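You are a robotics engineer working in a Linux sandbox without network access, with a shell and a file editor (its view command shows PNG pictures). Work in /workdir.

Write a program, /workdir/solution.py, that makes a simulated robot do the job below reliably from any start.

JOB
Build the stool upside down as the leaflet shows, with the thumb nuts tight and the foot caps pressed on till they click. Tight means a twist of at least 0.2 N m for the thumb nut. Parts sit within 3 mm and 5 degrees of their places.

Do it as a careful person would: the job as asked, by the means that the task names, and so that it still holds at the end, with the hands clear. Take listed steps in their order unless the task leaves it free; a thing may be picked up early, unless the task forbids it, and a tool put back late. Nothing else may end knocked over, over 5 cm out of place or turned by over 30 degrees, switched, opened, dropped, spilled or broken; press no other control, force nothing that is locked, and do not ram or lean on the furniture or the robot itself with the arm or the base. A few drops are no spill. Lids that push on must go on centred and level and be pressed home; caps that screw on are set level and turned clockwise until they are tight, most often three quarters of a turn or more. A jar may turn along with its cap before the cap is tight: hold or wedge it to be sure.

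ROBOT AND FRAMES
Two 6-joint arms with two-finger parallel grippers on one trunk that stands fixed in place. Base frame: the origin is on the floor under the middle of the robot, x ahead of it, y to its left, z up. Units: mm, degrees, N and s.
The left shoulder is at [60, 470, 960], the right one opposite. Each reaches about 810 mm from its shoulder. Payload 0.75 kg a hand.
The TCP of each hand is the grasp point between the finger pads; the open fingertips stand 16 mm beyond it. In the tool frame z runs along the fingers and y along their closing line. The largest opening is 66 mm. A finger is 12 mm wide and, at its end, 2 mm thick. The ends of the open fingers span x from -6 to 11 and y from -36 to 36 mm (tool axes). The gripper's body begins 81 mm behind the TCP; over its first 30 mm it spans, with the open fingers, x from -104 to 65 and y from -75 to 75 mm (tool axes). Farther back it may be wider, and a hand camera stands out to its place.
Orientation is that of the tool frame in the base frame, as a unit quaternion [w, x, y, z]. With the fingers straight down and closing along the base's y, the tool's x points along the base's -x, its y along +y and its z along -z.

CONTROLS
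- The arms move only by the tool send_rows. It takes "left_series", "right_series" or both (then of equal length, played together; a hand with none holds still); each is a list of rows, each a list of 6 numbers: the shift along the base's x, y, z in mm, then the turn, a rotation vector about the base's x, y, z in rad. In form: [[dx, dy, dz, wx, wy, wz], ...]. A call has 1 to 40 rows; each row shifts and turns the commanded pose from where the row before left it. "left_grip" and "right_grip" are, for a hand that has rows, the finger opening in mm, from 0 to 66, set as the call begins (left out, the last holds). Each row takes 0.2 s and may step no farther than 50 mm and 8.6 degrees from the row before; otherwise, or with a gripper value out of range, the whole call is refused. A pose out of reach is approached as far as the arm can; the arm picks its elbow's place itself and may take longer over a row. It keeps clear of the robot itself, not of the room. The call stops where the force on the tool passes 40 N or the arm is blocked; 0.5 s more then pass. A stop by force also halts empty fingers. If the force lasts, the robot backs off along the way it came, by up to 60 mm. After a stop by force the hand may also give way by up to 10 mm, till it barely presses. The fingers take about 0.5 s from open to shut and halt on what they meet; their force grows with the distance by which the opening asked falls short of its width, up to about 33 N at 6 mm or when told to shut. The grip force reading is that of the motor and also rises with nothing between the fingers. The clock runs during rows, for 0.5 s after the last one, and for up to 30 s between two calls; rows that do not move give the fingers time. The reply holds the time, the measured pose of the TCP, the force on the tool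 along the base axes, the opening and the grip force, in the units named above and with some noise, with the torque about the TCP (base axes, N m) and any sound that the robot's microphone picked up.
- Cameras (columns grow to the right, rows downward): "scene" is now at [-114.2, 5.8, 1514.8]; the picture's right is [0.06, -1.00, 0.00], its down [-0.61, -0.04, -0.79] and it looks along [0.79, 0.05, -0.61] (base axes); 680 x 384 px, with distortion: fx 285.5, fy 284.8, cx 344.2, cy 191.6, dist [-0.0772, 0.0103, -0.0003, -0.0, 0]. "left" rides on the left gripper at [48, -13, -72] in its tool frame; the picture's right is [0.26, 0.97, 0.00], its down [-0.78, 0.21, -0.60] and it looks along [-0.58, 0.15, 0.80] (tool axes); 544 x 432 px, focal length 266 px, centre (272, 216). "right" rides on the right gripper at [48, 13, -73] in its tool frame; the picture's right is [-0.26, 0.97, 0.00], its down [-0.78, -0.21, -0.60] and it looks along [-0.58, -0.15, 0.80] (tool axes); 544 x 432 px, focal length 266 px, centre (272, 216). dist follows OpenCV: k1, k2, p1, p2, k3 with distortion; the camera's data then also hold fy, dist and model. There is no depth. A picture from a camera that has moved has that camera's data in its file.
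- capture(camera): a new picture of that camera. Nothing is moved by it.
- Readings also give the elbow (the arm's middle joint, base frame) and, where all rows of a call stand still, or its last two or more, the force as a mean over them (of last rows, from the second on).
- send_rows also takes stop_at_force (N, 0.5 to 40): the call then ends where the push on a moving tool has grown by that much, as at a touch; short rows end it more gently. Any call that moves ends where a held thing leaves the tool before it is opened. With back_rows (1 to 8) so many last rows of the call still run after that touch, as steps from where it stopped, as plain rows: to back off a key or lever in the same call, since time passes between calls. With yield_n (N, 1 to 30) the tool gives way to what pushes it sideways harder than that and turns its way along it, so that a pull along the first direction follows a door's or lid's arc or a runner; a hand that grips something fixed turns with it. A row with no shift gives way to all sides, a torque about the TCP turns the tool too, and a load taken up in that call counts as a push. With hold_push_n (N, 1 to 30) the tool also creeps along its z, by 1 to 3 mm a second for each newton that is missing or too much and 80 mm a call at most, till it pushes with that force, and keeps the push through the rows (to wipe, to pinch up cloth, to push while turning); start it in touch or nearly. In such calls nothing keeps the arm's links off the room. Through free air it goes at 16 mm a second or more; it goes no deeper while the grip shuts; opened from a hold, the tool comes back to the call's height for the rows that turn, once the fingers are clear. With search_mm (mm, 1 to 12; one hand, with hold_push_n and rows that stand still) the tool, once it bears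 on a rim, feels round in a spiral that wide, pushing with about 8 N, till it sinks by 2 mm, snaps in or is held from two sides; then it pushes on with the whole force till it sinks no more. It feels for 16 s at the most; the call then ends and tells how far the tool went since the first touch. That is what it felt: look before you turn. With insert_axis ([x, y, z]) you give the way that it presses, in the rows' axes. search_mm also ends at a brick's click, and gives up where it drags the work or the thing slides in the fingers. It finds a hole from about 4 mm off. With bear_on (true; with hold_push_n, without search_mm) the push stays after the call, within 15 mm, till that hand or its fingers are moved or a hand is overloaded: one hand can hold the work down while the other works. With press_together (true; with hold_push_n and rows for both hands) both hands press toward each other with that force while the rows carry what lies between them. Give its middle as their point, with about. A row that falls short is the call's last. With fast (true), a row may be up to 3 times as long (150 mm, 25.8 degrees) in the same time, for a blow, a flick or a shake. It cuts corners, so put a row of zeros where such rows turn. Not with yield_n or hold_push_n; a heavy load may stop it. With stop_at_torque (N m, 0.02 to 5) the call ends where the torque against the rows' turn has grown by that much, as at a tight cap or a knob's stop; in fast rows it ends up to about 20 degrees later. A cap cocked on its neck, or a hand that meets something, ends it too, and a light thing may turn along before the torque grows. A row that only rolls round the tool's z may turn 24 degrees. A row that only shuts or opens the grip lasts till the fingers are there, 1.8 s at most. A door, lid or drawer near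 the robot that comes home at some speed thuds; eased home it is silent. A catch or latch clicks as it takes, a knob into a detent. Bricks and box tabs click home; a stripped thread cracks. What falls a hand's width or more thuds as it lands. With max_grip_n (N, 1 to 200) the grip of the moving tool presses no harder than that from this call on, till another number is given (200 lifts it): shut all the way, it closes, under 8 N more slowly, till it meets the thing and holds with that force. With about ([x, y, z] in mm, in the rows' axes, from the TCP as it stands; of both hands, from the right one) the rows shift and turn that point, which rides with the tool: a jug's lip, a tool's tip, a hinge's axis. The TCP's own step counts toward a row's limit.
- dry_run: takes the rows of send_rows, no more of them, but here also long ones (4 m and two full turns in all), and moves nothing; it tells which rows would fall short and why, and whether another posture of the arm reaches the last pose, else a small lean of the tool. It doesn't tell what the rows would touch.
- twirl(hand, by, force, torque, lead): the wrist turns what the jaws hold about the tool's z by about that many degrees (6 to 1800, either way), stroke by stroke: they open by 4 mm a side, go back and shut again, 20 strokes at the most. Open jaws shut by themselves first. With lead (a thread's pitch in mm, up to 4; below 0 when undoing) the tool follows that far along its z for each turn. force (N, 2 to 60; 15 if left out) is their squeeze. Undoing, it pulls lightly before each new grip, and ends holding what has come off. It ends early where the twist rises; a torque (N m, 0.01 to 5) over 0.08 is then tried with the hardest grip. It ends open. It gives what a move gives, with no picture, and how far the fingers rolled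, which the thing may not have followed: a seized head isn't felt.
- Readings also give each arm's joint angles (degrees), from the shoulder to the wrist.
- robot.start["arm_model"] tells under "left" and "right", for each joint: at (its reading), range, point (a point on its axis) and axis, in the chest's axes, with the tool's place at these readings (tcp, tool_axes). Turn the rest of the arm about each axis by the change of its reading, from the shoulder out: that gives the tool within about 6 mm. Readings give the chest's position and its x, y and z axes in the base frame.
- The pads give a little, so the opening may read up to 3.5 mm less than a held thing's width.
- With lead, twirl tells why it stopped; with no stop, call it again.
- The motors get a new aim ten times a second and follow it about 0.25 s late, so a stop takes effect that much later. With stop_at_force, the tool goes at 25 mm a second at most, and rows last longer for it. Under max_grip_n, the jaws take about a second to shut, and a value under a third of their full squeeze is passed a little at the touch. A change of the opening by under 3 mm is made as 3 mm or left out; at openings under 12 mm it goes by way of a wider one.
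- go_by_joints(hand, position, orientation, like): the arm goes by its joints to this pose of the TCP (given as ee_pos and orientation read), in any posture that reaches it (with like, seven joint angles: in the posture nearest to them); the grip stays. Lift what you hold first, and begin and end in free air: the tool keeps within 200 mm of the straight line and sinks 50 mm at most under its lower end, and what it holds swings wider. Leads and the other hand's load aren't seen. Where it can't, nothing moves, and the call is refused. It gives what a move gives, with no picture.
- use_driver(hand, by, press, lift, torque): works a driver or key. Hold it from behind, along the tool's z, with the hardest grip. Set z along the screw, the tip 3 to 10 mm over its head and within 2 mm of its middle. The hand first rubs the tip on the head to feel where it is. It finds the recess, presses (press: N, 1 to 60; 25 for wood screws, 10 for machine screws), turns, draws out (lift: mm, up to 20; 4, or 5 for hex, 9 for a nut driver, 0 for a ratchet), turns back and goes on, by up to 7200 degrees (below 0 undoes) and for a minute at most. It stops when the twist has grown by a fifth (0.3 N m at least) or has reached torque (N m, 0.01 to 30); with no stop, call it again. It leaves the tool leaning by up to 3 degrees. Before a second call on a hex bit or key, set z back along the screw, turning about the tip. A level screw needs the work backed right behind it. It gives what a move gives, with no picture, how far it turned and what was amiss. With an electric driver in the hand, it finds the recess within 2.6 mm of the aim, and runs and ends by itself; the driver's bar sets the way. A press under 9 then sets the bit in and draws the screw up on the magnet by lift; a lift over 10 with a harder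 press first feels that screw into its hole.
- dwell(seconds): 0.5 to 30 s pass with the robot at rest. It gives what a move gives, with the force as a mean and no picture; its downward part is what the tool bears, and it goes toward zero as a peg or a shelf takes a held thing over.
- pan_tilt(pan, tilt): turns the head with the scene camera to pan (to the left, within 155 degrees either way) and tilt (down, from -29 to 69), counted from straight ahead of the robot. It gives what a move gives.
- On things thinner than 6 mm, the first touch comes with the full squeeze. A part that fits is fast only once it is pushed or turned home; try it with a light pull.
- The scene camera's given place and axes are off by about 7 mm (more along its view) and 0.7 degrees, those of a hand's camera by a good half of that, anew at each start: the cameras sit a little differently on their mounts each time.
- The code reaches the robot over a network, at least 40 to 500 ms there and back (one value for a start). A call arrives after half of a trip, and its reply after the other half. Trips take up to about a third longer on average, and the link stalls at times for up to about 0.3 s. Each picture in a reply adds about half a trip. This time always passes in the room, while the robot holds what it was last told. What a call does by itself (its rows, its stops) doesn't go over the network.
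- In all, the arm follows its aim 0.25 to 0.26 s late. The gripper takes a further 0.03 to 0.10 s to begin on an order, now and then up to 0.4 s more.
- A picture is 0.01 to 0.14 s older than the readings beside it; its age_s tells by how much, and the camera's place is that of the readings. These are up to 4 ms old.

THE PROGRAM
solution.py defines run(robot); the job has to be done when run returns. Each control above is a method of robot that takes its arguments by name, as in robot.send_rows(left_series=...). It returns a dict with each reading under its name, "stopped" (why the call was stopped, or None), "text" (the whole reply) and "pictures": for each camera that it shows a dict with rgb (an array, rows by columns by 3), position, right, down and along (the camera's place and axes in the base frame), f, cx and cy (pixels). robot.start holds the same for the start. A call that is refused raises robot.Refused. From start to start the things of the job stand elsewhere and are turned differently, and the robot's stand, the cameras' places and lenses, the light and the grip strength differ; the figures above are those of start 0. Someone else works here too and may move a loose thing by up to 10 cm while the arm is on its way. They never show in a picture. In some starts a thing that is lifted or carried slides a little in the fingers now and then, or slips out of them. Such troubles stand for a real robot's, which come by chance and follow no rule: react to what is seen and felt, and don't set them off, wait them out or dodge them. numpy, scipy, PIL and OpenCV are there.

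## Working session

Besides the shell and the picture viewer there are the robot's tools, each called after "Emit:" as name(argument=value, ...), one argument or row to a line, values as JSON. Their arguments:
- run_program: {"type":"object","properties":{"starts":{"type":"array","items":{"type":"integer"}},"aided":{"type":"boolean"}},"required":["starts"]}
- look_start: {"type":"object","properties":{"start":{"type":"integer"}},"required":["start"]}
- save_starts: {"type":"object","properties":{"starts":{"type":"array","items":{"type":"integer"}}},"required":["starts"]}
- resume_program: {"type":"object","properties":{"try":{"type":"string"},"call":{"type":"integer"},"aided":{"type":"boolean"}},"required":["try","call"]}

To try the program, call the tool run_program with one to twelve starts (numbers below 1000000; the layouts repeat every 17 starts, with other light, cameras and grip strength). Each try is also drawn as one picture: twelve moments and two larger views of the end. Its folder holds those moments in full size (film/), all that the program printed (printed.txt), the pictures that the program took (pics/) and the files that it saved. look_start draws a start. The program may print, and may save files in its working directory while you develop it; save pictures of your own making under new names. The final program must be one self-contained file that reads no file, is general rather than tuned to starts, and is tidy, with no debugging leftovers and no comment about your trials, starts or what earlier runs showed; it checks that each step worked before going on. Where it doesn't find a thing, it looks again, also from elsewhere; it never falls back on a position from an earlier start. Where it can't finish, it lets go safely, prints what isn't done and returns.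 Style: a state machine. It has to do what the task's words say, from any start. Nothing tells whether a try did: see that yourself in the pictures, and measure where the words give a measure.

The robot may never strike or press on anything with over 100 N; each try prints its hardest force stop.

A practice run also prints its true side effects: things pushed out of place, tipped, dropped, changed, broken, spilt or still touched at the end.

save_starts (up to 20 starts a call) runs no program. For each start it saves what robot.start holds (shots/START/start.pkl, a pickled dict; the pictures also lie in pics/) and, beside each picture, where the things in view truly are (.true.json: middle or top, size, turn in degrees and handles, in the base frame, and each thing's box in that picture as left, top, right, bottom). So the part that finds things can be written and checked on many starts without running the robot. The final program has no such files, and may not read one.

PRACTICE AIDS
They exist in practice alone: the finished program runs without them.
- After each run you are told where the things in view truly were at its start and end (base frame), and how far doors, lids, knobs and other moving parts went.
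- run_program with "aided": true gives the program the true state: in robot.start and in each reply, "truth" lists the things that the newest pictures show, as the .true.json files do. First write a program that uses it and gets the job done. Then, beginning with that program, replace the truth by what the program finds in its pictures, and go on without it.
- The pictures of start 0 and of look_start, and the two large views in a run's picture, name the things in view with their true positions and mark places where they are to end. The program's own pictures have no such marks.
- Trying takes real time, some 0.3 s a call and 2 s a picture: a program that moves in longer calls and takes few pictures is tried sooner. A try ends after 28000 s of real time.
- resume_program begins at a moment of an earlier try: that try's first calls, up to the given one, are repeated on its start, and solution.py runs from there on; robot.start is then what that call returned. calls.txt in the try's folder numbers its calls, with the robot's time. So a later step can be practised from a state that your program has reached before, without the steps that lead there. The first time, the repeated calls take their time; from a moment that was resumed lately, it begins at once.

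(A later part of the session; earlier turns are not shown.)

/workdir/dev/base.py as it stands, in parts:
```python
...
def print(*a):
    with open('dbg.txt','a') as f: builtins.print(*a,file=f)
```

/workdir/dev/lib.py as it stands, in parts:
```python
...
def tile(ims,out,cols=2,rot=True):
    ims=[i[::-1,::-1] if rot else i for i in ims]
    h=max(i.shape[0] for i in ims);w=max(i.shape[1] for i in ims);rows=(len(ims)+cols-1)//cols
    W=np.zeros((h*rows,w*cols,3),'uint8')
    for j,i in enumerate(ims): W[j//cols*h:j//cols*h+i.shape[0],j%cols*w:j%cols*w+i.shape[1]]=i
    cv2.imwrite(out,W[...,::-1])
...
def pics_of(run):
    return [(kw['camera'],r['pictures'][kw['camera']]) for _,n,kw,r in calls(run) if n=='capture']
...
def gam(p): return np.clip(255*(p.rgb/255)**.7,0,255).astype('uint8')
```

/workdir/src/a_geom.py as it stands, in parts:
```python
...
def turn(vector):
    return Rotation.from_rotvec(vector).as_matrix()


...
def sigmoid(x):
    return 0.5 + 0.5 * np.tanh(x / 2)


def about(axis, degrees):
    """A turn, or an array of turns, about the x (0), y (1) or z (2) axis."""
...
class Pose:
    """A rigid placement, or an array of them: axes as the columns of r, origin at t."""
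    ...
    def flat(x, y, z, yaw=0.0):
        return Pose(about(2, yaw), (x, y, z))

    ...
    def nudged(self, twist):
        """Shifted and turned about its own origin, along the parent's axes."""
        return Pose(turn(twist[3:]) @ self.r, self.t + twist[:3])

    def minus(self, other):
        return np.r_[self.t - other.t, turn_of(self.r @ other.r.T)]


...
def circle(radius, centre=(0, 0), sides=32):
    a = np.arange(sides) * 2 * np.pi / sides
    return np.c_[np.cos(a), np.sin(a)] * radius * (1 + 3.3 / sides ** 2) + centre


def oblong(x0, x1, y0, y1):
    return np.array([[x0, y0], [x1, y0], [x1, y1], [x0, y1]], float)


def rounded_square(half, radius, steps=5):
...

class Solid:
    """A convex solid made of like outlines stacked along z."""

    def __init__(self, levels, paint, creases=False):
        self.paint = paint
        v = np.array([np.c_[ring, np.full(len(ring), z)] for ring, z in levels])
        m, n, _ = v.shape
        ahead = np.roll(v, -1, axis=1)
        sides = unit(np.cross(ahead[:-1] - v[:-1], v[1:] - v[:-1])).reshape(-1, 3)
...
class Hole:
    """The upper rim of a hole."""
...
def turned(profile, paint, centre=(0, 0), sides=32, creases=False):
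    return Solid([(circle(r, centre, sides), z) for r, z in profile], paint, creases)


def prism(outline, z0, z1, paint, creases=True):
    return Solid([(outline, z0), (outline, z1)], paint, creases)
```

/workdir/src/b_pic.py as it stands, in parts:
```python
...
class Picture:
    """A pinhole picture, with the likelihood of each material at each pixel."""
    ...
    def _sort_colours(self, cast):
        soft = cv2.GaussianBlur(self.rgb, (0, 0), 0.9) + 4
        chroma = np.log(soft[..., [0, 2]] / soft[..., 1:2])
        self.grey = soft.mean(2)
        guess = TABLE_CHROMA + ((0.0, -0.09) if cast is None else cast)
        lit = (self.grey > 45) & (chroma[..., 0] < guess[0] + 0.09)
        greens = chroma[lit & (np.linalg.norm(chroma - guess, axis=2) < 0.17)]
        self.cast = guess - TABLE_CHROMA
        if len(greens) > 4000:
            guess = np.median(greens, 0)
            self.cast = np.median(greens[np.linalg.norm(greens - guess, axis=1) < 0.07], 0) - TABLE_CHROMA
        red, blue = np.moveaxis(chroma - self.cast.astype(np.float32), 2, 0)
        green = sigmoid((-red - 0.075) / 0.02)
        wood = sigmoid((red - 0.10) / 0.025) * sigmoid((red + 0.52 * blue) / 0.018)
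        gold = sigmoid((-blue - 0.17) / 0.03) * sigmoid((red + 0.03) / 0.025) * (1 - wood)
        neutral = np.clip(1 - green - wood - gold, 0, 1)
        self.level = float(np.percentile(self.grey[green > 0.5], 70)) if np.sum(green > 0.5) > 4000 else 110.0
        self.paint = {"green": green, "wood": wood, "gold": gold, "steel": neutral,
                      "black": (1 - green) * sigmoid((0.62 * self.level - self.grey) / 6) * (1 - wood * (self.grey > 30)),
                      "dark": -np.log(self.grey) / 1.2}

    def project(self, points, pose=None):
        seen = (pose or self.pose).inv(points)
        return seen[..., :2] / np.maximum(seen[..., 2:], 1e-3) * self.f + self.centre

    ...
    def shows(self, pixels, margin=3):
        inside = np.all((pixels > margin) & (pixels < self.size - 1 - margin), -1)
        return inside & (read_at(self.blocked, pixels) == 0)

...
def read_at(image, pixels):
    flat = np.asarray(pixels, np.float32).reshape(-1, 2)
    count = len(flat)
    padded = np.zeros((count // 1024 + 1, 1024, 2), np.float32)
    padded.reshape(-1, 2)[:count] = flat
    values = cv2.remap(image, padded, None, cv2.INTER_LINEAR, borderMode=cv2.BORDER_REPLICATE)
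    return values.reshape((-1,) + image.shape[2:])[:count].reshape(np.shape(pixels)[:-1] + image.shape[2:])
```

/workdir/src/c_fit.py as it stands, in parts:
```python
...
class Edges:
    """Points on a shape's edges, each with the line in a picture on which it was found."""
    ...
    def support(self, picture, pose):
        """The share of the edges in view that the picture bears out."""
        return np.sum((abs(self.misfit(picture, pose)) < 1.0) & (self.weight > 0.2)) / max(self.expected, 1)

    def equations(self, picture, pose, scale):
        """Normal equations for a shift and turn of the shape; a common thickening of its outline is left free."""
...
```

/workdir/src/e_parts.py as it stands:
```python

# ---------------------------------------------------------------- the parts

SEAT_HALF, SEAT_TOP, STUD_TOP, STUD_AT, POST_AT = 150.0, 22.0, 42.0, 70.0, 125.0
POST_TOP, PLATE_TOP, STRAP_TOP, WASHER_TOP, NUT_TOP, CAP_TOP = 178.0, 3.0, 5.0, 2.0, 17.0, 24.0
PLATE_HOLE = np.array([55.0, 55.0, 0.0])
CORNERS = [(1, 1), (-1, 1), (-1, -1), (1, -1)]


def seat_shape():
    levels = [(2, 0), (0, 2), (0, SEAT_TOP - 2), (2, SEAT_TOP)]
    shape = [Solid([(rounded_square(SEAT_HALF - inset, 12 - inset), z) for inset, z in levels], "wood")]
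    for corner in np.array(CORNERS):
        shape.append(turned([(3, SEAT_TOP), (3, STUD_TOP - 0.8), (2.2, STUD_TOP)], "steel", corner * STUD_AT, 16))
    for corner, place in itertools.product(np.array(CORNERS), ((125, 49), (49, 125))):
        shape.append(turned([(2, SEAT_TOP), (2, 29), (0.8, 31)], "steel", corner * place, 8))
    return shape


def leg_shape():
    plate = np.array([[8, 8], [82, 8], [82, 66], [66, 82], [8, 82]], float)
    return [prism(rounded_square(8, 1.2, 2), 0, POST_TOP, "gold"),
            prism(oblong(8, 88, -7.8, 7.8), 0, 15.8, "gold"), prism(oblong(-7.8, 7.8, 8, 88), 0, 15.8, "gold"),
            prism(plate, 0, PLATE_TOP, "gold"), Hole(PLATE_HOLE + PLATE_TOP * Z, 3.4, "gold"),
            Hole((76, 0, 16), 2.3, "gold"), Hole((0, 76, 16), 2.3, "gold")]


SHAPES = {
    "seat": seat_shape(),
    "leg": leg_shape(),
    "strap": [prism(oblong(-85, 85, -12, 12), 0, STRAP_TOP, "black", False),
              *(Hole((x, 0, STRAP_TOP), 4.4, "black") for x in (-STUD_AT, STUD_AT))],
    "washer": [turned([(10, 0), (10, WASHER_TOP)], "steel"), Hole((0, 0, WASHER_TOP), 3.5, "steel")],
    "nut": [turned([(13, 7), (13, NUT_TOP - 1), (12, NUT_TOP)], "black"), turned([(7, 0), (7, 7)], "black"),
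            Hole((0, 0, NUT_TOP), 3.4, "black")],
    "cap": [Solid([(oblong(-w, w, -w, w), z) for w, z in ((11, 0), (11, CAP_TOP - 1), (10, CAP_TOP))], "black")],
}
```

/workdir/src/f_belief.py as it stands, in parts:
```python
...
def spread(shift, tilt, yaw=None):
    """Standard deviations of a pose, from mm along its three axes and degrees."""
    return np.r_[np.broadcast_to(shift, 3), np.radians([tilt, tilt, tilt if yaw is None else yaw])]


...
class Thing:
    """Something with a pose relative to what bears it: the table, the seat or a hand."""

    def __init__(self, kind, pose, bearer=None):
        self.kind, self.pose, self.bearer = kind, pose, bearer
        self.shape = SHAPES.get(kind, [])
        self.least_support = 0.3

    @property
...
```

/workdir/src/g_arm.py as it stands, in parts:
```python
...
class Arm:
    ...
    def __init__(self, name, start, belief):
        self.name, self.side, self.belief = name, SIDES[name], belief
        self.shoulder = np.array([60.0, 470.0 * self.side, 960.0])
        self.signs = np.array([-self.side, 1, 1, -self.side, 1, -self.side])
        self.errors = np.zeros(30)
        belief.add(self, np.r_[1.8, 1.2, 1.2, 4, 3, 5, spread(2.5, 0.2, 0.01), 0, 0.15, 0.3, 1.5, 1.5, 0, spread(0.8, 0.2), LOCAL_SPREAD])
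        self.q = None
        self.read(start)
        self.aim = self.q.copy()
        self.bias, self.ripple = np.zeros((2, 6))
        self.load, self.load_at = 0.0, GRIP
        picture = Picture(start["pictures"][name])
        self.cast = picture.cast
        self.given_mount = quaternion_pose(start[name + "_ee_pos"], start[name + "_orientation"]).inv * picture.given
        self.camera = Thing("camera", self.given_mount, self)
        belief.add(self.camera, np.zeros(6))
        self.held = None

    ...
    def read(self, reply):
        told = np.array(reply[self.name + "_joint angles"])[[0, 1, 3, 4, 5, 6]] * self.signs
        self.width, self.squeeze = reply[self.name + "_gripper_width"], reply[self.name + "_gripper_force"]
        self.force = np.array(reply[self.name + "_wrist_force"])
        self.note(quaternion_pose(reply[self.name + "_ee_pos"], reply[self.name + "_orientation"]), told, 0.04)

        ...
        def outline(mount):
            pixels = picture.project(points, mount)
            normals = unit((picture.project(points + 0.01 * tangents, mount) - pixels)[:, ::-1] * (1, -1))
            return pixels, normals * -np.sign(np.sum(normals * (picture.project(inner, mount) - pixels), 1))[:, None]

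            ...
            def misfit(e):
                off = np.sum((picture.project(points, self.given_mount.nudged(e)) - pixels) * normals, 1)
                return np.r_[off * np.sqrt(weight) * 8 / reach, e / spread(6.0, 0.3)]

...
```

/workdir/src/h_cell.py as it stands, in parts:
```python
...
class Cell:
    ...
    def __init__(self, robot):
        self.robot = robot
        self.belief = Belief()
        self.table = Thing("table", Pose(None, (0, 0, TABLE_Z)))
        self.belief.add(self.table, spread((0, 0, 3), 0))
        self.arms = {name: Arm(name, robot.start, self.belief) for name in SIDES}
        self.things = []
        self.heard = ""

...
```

View /workdir/v/a.png

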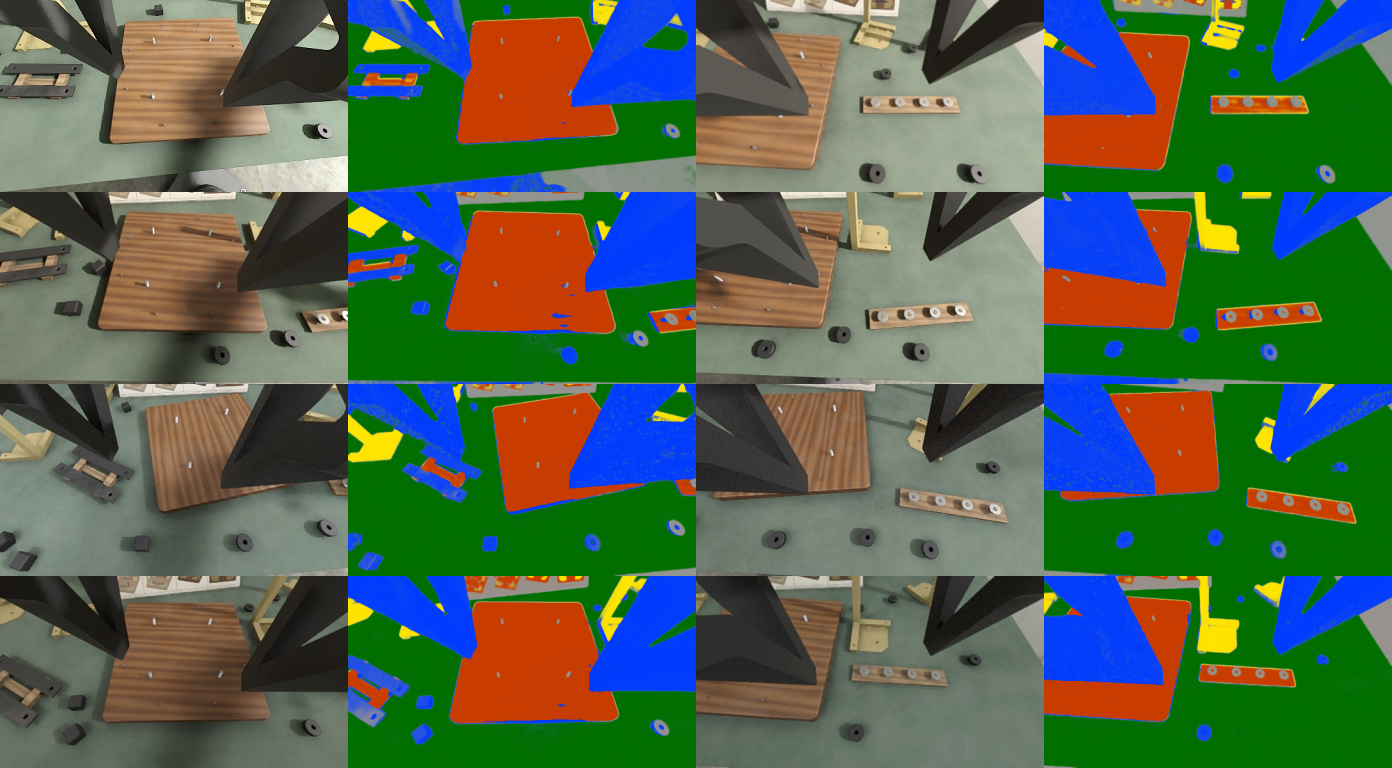

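```bash
cd /workdir && python3 - <<'EOF'
s=open('src/b_pic.py').read()
s=s.replace('''        self.paint = {"green": green, "wood": wood, "gold": gold, "steel": neutral,
                      "black": (1 - green) * sigmoid((0.62 * self.level - self.grey) / 6) * (1 - wood * (self.grey > 30)),
                      "dark": -np.log(self.grey) / 1.2}''','''        light = np.clip(np.log(4 * self.grey / self.level) / 1.5, 0, 1)
        hued = np.maximum(green, (wood + gold) * sigmoid((self.grey - 24) / 2))
        self.paint = {"green": green, "wood": wood, "gold": gold, "steel": neutral * (0.3 + 0.7 * light),
                      "black": (1 - hued) * (1 - 0.5 * light ** 2), "dark": -np.log(self.grey) / 1.2}''')
open('src/b_pic.py','w').write(s)
s=open('src/a_geom.py').read()
s=s.replace('''class Solid:''','''def along(outline, z, count):
    """Points spread evenly along a closed outline, at this height."""
    closed = np.vstack([outline, outline[:1]])
    way = np.r_[0, np.cumsum(np.linalg.norm(np.diff(closed, axis=0), axis=1))]
    marks = (np.arange(count) + 0.5) * way[-1] / count
    return np.c_[np.interp(marks, way, closed[:, 0]), np.interp(marks, way, closed[:, 1]), np.full(count, z)]


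def grid(*axes):
    return np.array(list(itertools.product(*axes)), float)


class Solid:''')
open('src/a_geom.py','w').write(s)
open('src/e_parts.py','w').write('''

# ---------------------------------------------------------------- the parts

SEAT_HALF, SEAT_TOP, STUD_TOP, STUD_AT, POST_AT = 150.0, 22.0, 42.0, 70.0, 125.0
POST_TOP, PLATE_TOP, STRAP_TOP, WASHER_TOP, NUT_TOP, CAP_TOP, CAP_DEPTH = 178.0, 3.0, 5.0, 2.0, 17.0, 24.0, 18.0
REST_TOP, PEG_TOP, PEGS = 14.0, 18.0, (-75, -25, 25, 75)
PLATE_HOLE = np.array([55.0, 55.0, 0.0])
CORNERS = np.array([(-1, -1), (1, -1), (1, 1), (-1, 1)])


class Kind:
    """A kind of thing: its shape, the boxes that it fills, and points inside and outside by which it is spotted."""

    def __init__(self, name, period, boxes, shape=(), paint=None, inside=(), outside=()):
        self.name, self.period, self.shape, self.paint = name, period, shape, paint
        self.boxes = np.array(boxes, float).reshape(-1, 3, 2)
        self.inside, self.outside = (np.vstack(p) if p else None for p in (inside, outside))
        self.corners = np.vstack([grid(*box) for box in self.boxes])
        self.middle = self.boxes[0].mean(1)


def seat_kind():
    levels = [(2, 0), (0, 2), (0, SEAT_TOP - 2), (2, SEAT_TOP)]
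    shape = [Solid([(rounded_square(SEAT_HALF - inset, 12 - inset), z) for inset, z in levels], "wood")]
    boxes = [(-SEAT_HALF, SEAT_HALF, -SEAT_HALF, SEAT_HALF, 0, SEAT_TOP)]
    for x, y in CORNERS * STUD_AT:
        shape.append(turned([(3, SEAT_TOP), (3, STUD_TOP - 0.8), (2.2, STUD_TOP)], "steel", (x, y), 16))
        boxes.append((x - 3, x + 3, y - 3, y + 3, SEAT_TOP, STUD_TOP))
    for corner, place in itertools.product(CORNERS, ((125, 49), (49, 125))):
        shape.append(turned([(2, SEAT_TOP), (2, 29), (0.8, 31)], "steel", corner * place, 8))
    return Kind("seat", 90, boxes, shape, "wood", [along(rounded_square(142, 12), SEAT_TOP, 40), along(circle(50), SEAT_TOP, 8)],
                [along(rounded_square(165, 20), 11, 40)])


def leg_kind():
    plate = np.array([[8, 8], [82, 8], [82, 66], [66, 82], [8, 82]], float)
    shape = [prism(rounded_square(8, 1.2, 2), 0, POST_TOP, "gold"),
             prism(oblong(8, 88, -7.8, 7.8), 0, 15.8, "gold"), prism(oblong(-7.8, 7.8, 8, 88), 0, 15.8, "gold"),
             prism(plate, 0, PLATE_TOP, "gold"), Hole(PLATE_HOLE + PLATE_TOP * Z, 3.4, "gold"),
             Hole((76, 0, 16), 2.3, "gold"), Hole((0, 76, 16), 2.3, "gold")]
    boxes = [(-8, 8, -8, 8, 0, POST_TOP), (8, 88, -8, 8, 0, 16), (-8, 8, 8, 88, 0, 16), (8, 82, 8, 82, 0, PLATE_TOP)]
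    inside = [grid([0], [0], range(30, 171, 10)), along(oblong(0, 73, 0, 73), 6, 20), along(circle(18, (38, 38)), 6, 4)]
    outside = [along(oblong(-22, 98, -22, 98), 6, 28), grid((-15, 15), (-15, 15), (90, 130, 170))]
    return Kind("leg", 360, boxes, shape, "gold", inside, outside)


SEAT, LEG = seat_kind(), leg_kind()
STRAP = Kind("strap", 180, (-85, 85, -12, 12, 0, STRAP_TOP),
             [prism(oblong(-85, 85, -12, 12), 0, STRAP_TOP, "black", False),
              *(Hole((x, 0, STRAP_TOP), 4.4, "black") for x in (-STUD_AT, STUD_AT))],
             "black", [along(oblong(-80, 80, -7, 7), 4, 30)], [along(oblong(-93, 93, -20, 20), 4, 40)])
WASHER = Kind("washer", 0, (-9, 9, -9, 9, 0, WASHER_TOP),
              [turned([(10, 0), (10, WASHER_TOP)], "steel"), Hole((0, 0, WASHER_TOP), 3.5, "steel")],
              "steel", [along(circle(7), 2, 12)], [along(circle(14), 2, 16)])
NUT = Kind("nut", 0, (-12, 12, -12, 12, 0, NUT_TOP),
           [turned([(13, 7), (13, NUT_TOP - 1), (12, NUT_TOP)], "black"), turned([(7, 0), (7, 7)], "black"),
            Hole((0, 0, NUT_TOP), 3.4, "black")],
           "black", [along(circle(9), 12, 12), along(circle(4), 12, 4)], [along(circle(23), 12, 20)])
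CAP = Kind("cap", 90, (-11, 11, -11, 11, 0, CAP_TOP), [prism(oblong(-10.9, 10.9, -10.9, 10.9), 0, CAP_TOP - 0.2, "black")],
           "black", [NUT.inside], [NUT.outside])
RACK = Kind("washer board", 180, [(-100, 100, -18, 18, 0, 6), *((x - 4, x + 4, -4, 4, 0, 21) for x in PEGS)],
            [prism(oblong(-100, 100, -18, 18), 0, 6, "wood", False)],
            "wood", [along(oblong(-95, 95, -12, 12), 6, 30)], [along(oblong(-110, 110, -28, 28), 6, 40)])
REST = Kind("strap rest", 180, [(x - 7, x + 7, -30, 30, 0, REST_TOP) for x in (-46, 46)])
LEAFLET = Kind("leaflet", 360, (0, 120, -212, 212, 0, 300), (), "steel",
               [grid([3], np.linspace(-200, 200, 21), [8]), grid([10], (-204, -198, 198, 204), [30])],
               [grid([-12], np.linspace(-200, 200, 21), [0]), grid([10], (-232, -222, 222, 232), [30])])
''')
s=open('src/f_belief.py').read()
s=s.replace('''        self.shape = SHAPES.get(kind, [])
        self.least_support = 0.3
''','''        self.shape = kind.shape if kind else ()
        self.least_support = 0.3
''').replace("def __init__(self, kind, pose, bearer=None):","def __init__(self, pose, bearer=None, kind=None):")
open('src/f_belief.py','w').write(s)
s=open('src/g_arm.py').read().replace('Thing("camera", self.given_mount, self)','Thing(self.given_mount, self)'); open('src/g_arm.py','w').write(s)
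s=open('src/h_cell.py').read().replace('Thing("table", Pose','Thing(Pose'); open('src/h_cell.py','w').write(s)
open('src/f_find.py','w').write('''

# ---------------------------------------------------------------- spotting things in a picture

def tint(picture, paint, points):
    """From 1 where the picture shows this paint at these points to -1 where it shows another; 0 where it can't tell."""
    pixels = picture.project(points)
    return np.clip(3 * read_at(picture.paint[paint], pixels) - 1, -1, 1) * picture.shows(pixels)


def likeness(picture, kind, pose):
    """How well the colours in the picture suit a thing at this pose, up to 1."""
    return (tint(picture, kind.paint, pose(kind.inside)).mean(-1) - tint(picture, kind.paint, pose(kind.outside)).mean(-1)) / 2


def spot(picture, kind, area, level, least):
    """Likely poses of upright things of this kind in an area (x0, x1, y0, y1) at this height, the likeliest first."""
    probes = np.vstack([kind.inside, kind.outside])
    weights = np.r_[np.full(len(kind.inside), 0.5 / len(kind.inside)), np.full(len(kind.outside), -0.5 / len(kind.outside))]
    radius = np.linalg.norm(probes[:, :2], axis=1).max()
    step = float(np.clip(radius / 30, 2.5, 5))
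    pad = int(radius / step) + 1
    xs, ys = (np.arange(low - pad * step, high + pad * step, step) for low, high in np.reshape(area, (2, 2)))
    floor = np.stack(np.meshgrid(xs, ys, [level], indexing="ij"), -1)[:, :, 0]
    layers = {z: tint(picture, kind.paint, floor + z * Z).astype(np.float32) for z in np.unique(probes[:, 2])}
    rows, columns = len(xs) - 2 * pad, len(ys) - 2 * pad
    yaws = np.arange(0, kind.period, math.degrees(2 * step / radius)) if radius > 40 else np.zeros(1)
    best, best_yaw = np.full((2, rows, columns), -1, np.float32)
    for yaw in yaws:
        places = np.round(probes @ about(2, yaw).T[:, :2] / step).astype(int) + pad
        total = np.zeros((rows, columns), np.float32)
        for (i, j), z, weight in zip(places, probes[:, 2], weights.tolist()):
            total += weight * layers[z][i:i + rows, j:j + columns]
        best_yaw[total > best] = yaw
        best = np.maximum(best, total)
    found = []
    apart = 1.4 * np.min(np.ptp(kind.corners, axis=0)[:2]) / 2 + 4
    for i, j in sorted(np.argwhere((best == ndimage.maximum_filter(best, 5)) & (best > least)), key=lambda k: -best[tuple(k)]):
        pose = Pose.flat(*floor[i + pad, j + pad], best_yaw[i, j])
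        if all(np.linalg.norm(pose.t - other.t) > apart for other in found):
            found.append(pose)
    return found


def fit_alone(picture, kind, pose, sigmas, screens=()):
    """Fits one shape to a picture whose camera is known. Returns its pose, its support, and how close the fit is."""
    start = pose
    prior = np.diag(1 / np.square(np.maximum(sigmas, 1e-6)))
    for reach in (5, 3, 2, 2):
        edges = Edges(picture, kind.shape, pose, reach, screens, 2.0)
        if edges.expected < 12 or len(edges.points) < 5:
            return pose, 0.0, 0.0
        for scale in (0.5, 0.3):
            normal, pull = edges.equations(picture, pose, reach * scale)
            pose = pose.nudged(-np.linalg.solve(normal + prior, pull + prior @ pose.minus(start)))
    closeness = np.sum(np.sqrt(edges.weight) * np.exp(-(edges.misfit(picture, pose) / 0.6) ** 2)) / edges.expected
    return pose, edges.support(picture, pose), closeness


def hole_depth(picture, pose):
    """How much darker the middle of a nut's top is than the face around it."""
    ring, middle = (read_at(picture.paint["dark"], picture.project(pose(along(circle(r), NUT_TOP, 12)))) for r in (8, 1.2))
    return np.percentile(middle, 70) - np.percentile(ring, 75)


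def coarse_turn(picture, things, reach):
    """The turn of the camera, of so many degrees at most, after which the colours suit these things best."""
    best = np.zeros(3)
    for step in (reach / 5, reach / 20):
        turns = best + np.radians(step) * grid(*[range(-5, 6)] * 3)
        moved = Pose(turn(turns).swapaxes(-1, -2), picture.pose.t) * Pose(None, -picture.pose.t)
        score = sum(likeness(picture, t.kind, moved * t.place) * len(t.kind.inside) for t in things)
        best = turns[np.argmax(score - 150 * np.sum(turns ** 2, 1))]
    return best
''')
EOF
cat > dev/t5.py <<'EOF'
exec(open('/workdir/dev/lib.py').read())
import time
T=pickle.load(open('dev/truth.pkl','rb'))
ims=[]
runs=[('023_start%d'%s,s%17) for s in (102,103,104,107,110,112,115,118)]
data=[(pics_of(r)[0][1],l) for r,l in runs]
for l in range(17):
    L=pickle.load(open(glob.glob(f'runs/00[45]_start{l}/log.pkl')[0],'rb')); data.append((L[-1][1]['pictures']['scene'],l))
for d,l in data:
    p=Picture(d); t0=time.time(); out=[]
    im=cv2.resize(gam(p),None,fx=1.6,fy=1.6,interpolation=cv2.INTER_CUBIC)
    for K,area,lev,n in((SEAT,(300,750,-250,250),0,1),(LEG,(220,950,-720,720),0,4),(STRAP,(220,850,-700,700),14,2),(RACK,(220,850,-700,700),0,1),(LEAFLET,(500,1000,-400,400),0,1),(NUT,(220,900,-700,700),0,8)):
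        f=spot(p,K,area,740+lev,.25)[:n+1]
        out.append(K.name[:6]+' '+' '.join(('|' if i==n else '')+'%d'%(100*likeness(p,K,P))+('/%d'%(100*fit_alone(p,K,P,spread((5,5,0),0,5))[1]) if K.shape and K is not NUT else '') for i,P in enumerate(f)))
        for P in f[:n]:
            for u in p.project(P(K.inside)): cv2.circle(im,tuple(int(a) for a in (u+.5)*1.6),0,(255,0,255),-1)
    print(l,' ; '.join(out),'%.1fs'%(time.time()-t0)); ims.append(im[90:400,220:880])
tile(ims[:8],'v/a.png',2,False)
EOF
python3 dev/t5.py
```

```text
0 seat 96/61 ; leg 92/72 86/72 85/47 79/78 |73/78 ; strap 82/61 71/52 |57/43 ; washer 87/63 |67/48 ; leafle 93 |68 ; nut 98 97 98 93 89 89 87 78 |80 0.6s
1 seat 95/59 ; leg 93/63 88/69 81/34 76/72 |69/69 ; strap 88/71 80/66 |66/55 ; washer 79/55 |60/51 ; leafle 92 |69 ; nut 98 97 94 89 94 92 94 90 |82 0.6s
2 seat 99/54 ; leg 81/60 76/72 78/62 72/66 |68/35 ; strap 77/68 70/69 |60/40 ; washer 87/54 |64/34 ; leafle 97 |67 ; nut 95 92 89 87 82 80 79 80 |74 0.6s
5 seat 99/51 ; leg 89/66 83/58 80/33 74/33 |71/77 ; strap 84/49 80/57 |67/27 ; washer 85/74 |65/56 ; leafle 98 |77 ; nut 98 98 98 98 98 94 94 81 |79 0.6s
8 seat 98/54 ; leg 83/59 76/54 78/54 68/51 |70/31 ; strap 80/59 75/64 |55/35 ; washer 89/75 |54/47 ; leafle 95 |77 ; nut 97 97 93 94 90 89 88 79 |81 0.6s
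10 seat 99/65 ; leg 92/42 84/62 82/73 75/66 |75/64 ; strap 83/61 78/62 |58/32 ; washer 85/52 |67/40 ; leafle 90 |80 ; nut 94 92 92 92 91 85 82 79 |81 0.6s
13 seat 99/67 ; leg 94/83 86/70 80/84 76/47 |72/32 ; strap 88/75 86/75 |74/50 ; washer 82/69 |63/48 ; leafle 92 |81 ; nut 98 97 96 98 94 98 91 84 |82 0.6s
16 seat 99/54 ; leg 88/77 87/44 81/73 82/49 |80/77 ; strap 90/77 81/61 |67/49 ; washer 89/71 |54/46 ; leafle 91 |82 ; nut 88 88 88 85 85 81 82 74 |77 0.5s
0 seat 99/55 ; leg 89/65 87/72 83/47 81/68 |72/44 ; strap 65/52 61/46 |52/39 ; washer 78/65 |54/35 ; leafle 87 |64 ; nut 88 88 86 80 75 73 78 71 |71 0.6s
1 seat 99/14 ; leg 93/60 89/68 86/37 81/71 |71/72 ; strap 71/43 59/41 |49/34 ; washer 82/61 |67/46 ; leafle 92 |74 ; nut 72 70 72 64 68 73 60 62 |68 0.6s
2 seat 90/33 ; leg 84/57 81/63 78/62 73/57 |70/40 ; strap 87/72 72/47 |56/42 ; washer 78/62 |59/41 ; leafle 98 |73 ; nut 98 94 91 81 80 77 77 70 |73 0.6s
3 seat 98/60 ; leg 87/74 89/75 81/72 77/45 |77/76 ; strap 85/61 76/54 |61/36 ; washer 86/60 |65/47 ; leafle 98 |82 ; nut 97 93 94 91 88 89 89 82 |75 0.6s
4 seat 99/61 ; leg 97/68 89/52 84/79 78/80 |71/66 ; strap 88/63 78/71 |61/38 ; washer 81/73 |55/55 ; leafle 90 |87 ; nut 97 93 86 89 81 81 80 76 |71 0.6s
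5 seat 97/65 ; leg 91/76 82/81 83/57 79/33 |76/42 ; strap 82/46 78/57 |65/40 ; washer 88/73 |66/55 ; leafle 98 |77 ; nut 96 97 98 93 92 94 89 83 |80 0.6s
6 seat 99/61 |26/13 ; leg 92/80 84/44 78/71 76/59 |72/41 ; strap 81/66 78/57 |64/40 ; washer 84/71 |63/46 ; leafle 98 |78 ; nut 94 95 94 96 83 82 81 78 |76 0.6s
7 seat 99/57 ; leg 93/80 85/46 81/70 81/77 |74/62 ; strap 87/77 82/63 |66/55 ; washer 86/75 |67/56 ; leafle 98 |82 ; nut 97 92 82 84 82 82 80 77 |76 0.6s
8 seat 99/18 ; leg 85/68 85/60 81/63 68/45 |70/28 ; strap 82/64 78/61 |66/41 ; washer 86/57 |66/39 ; leafle 97 |78 ; nut 98 97 91 94 94 89 82 80 |76 0.6s
9 seat 99/62 ; leg 88/68 85/71 84/30 77/60 |73/64 ; strap 87/68 83/62 |60/36 ; washer 84/67 |64/50 ; leafle 86 |78 ; nut 98 97 93 95 94 94 90 85 |81 0.6s
10 seat 99/45 ; leg 93/45 85/60 83/67 78/58 |77/62 ; strap 91/66 81/58 |63/40 ; washer 83/59 |67/40 ; leafle 91 |80 ; nut 95 94 96 87 83 83 84 76 |78 0.6s
11 seat 98/64 ; leg 91/71 90/75 84/42 85/60 |82/45 ; strap 81/58 72/52 |54/28 ; washer 83/64 |60/45 ; leafle 92 |68 ; nut 94 79 77 76 78 72 78 76 |76 0.6s
12 seat 99/55 ; leg 88/65 86/66 82/52 81/37 |73/60 ; strap 81/64 80/54 |54/38 ; washer 79/62 |60/45 ; leafle 92 |71 ; nut 91 97 96 91 86 82 81 80 |75 0.6s
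13 seat 96/62 ; leg 92/79 86/68 87/39 81/83 |75/42 ; strap 84/61 76/49 |66/44 ; washer 85/72 |64/52 ; leafle 93 |81 ; nut 90 87 81 84 74 75 73 72 |72 0.6s
14 seat 98/46 ; leg 95/77 82/74 77/44 74/67 |77/59 ; strap 72/60 65/41 |65/52 ; washer 90/72 |60/53 ; leafle 88 |70 ; nut 88 86 80 82 80 81 76 75 |74 0.6s
15 seat 96/54 ; leg 91/61 83/77 75/58 75/58 |67/32 ; strap 83/62 76/40 |76/41 ; washer 84/60 |62/43 ; leafle 95 |81 ; nut 94 90 89 86 82 79 72 76 |75 0.6s
16 seat 97/54 ; leg 93/80 88/40 81/73 84/50 |79/64 ; strap 91/68 83/66 |63/31 ; washer 89/68 |54/47 ; leafle 93 |82 ; nut 92 89 92 90 83 82 80 80 |75 0.5s
```

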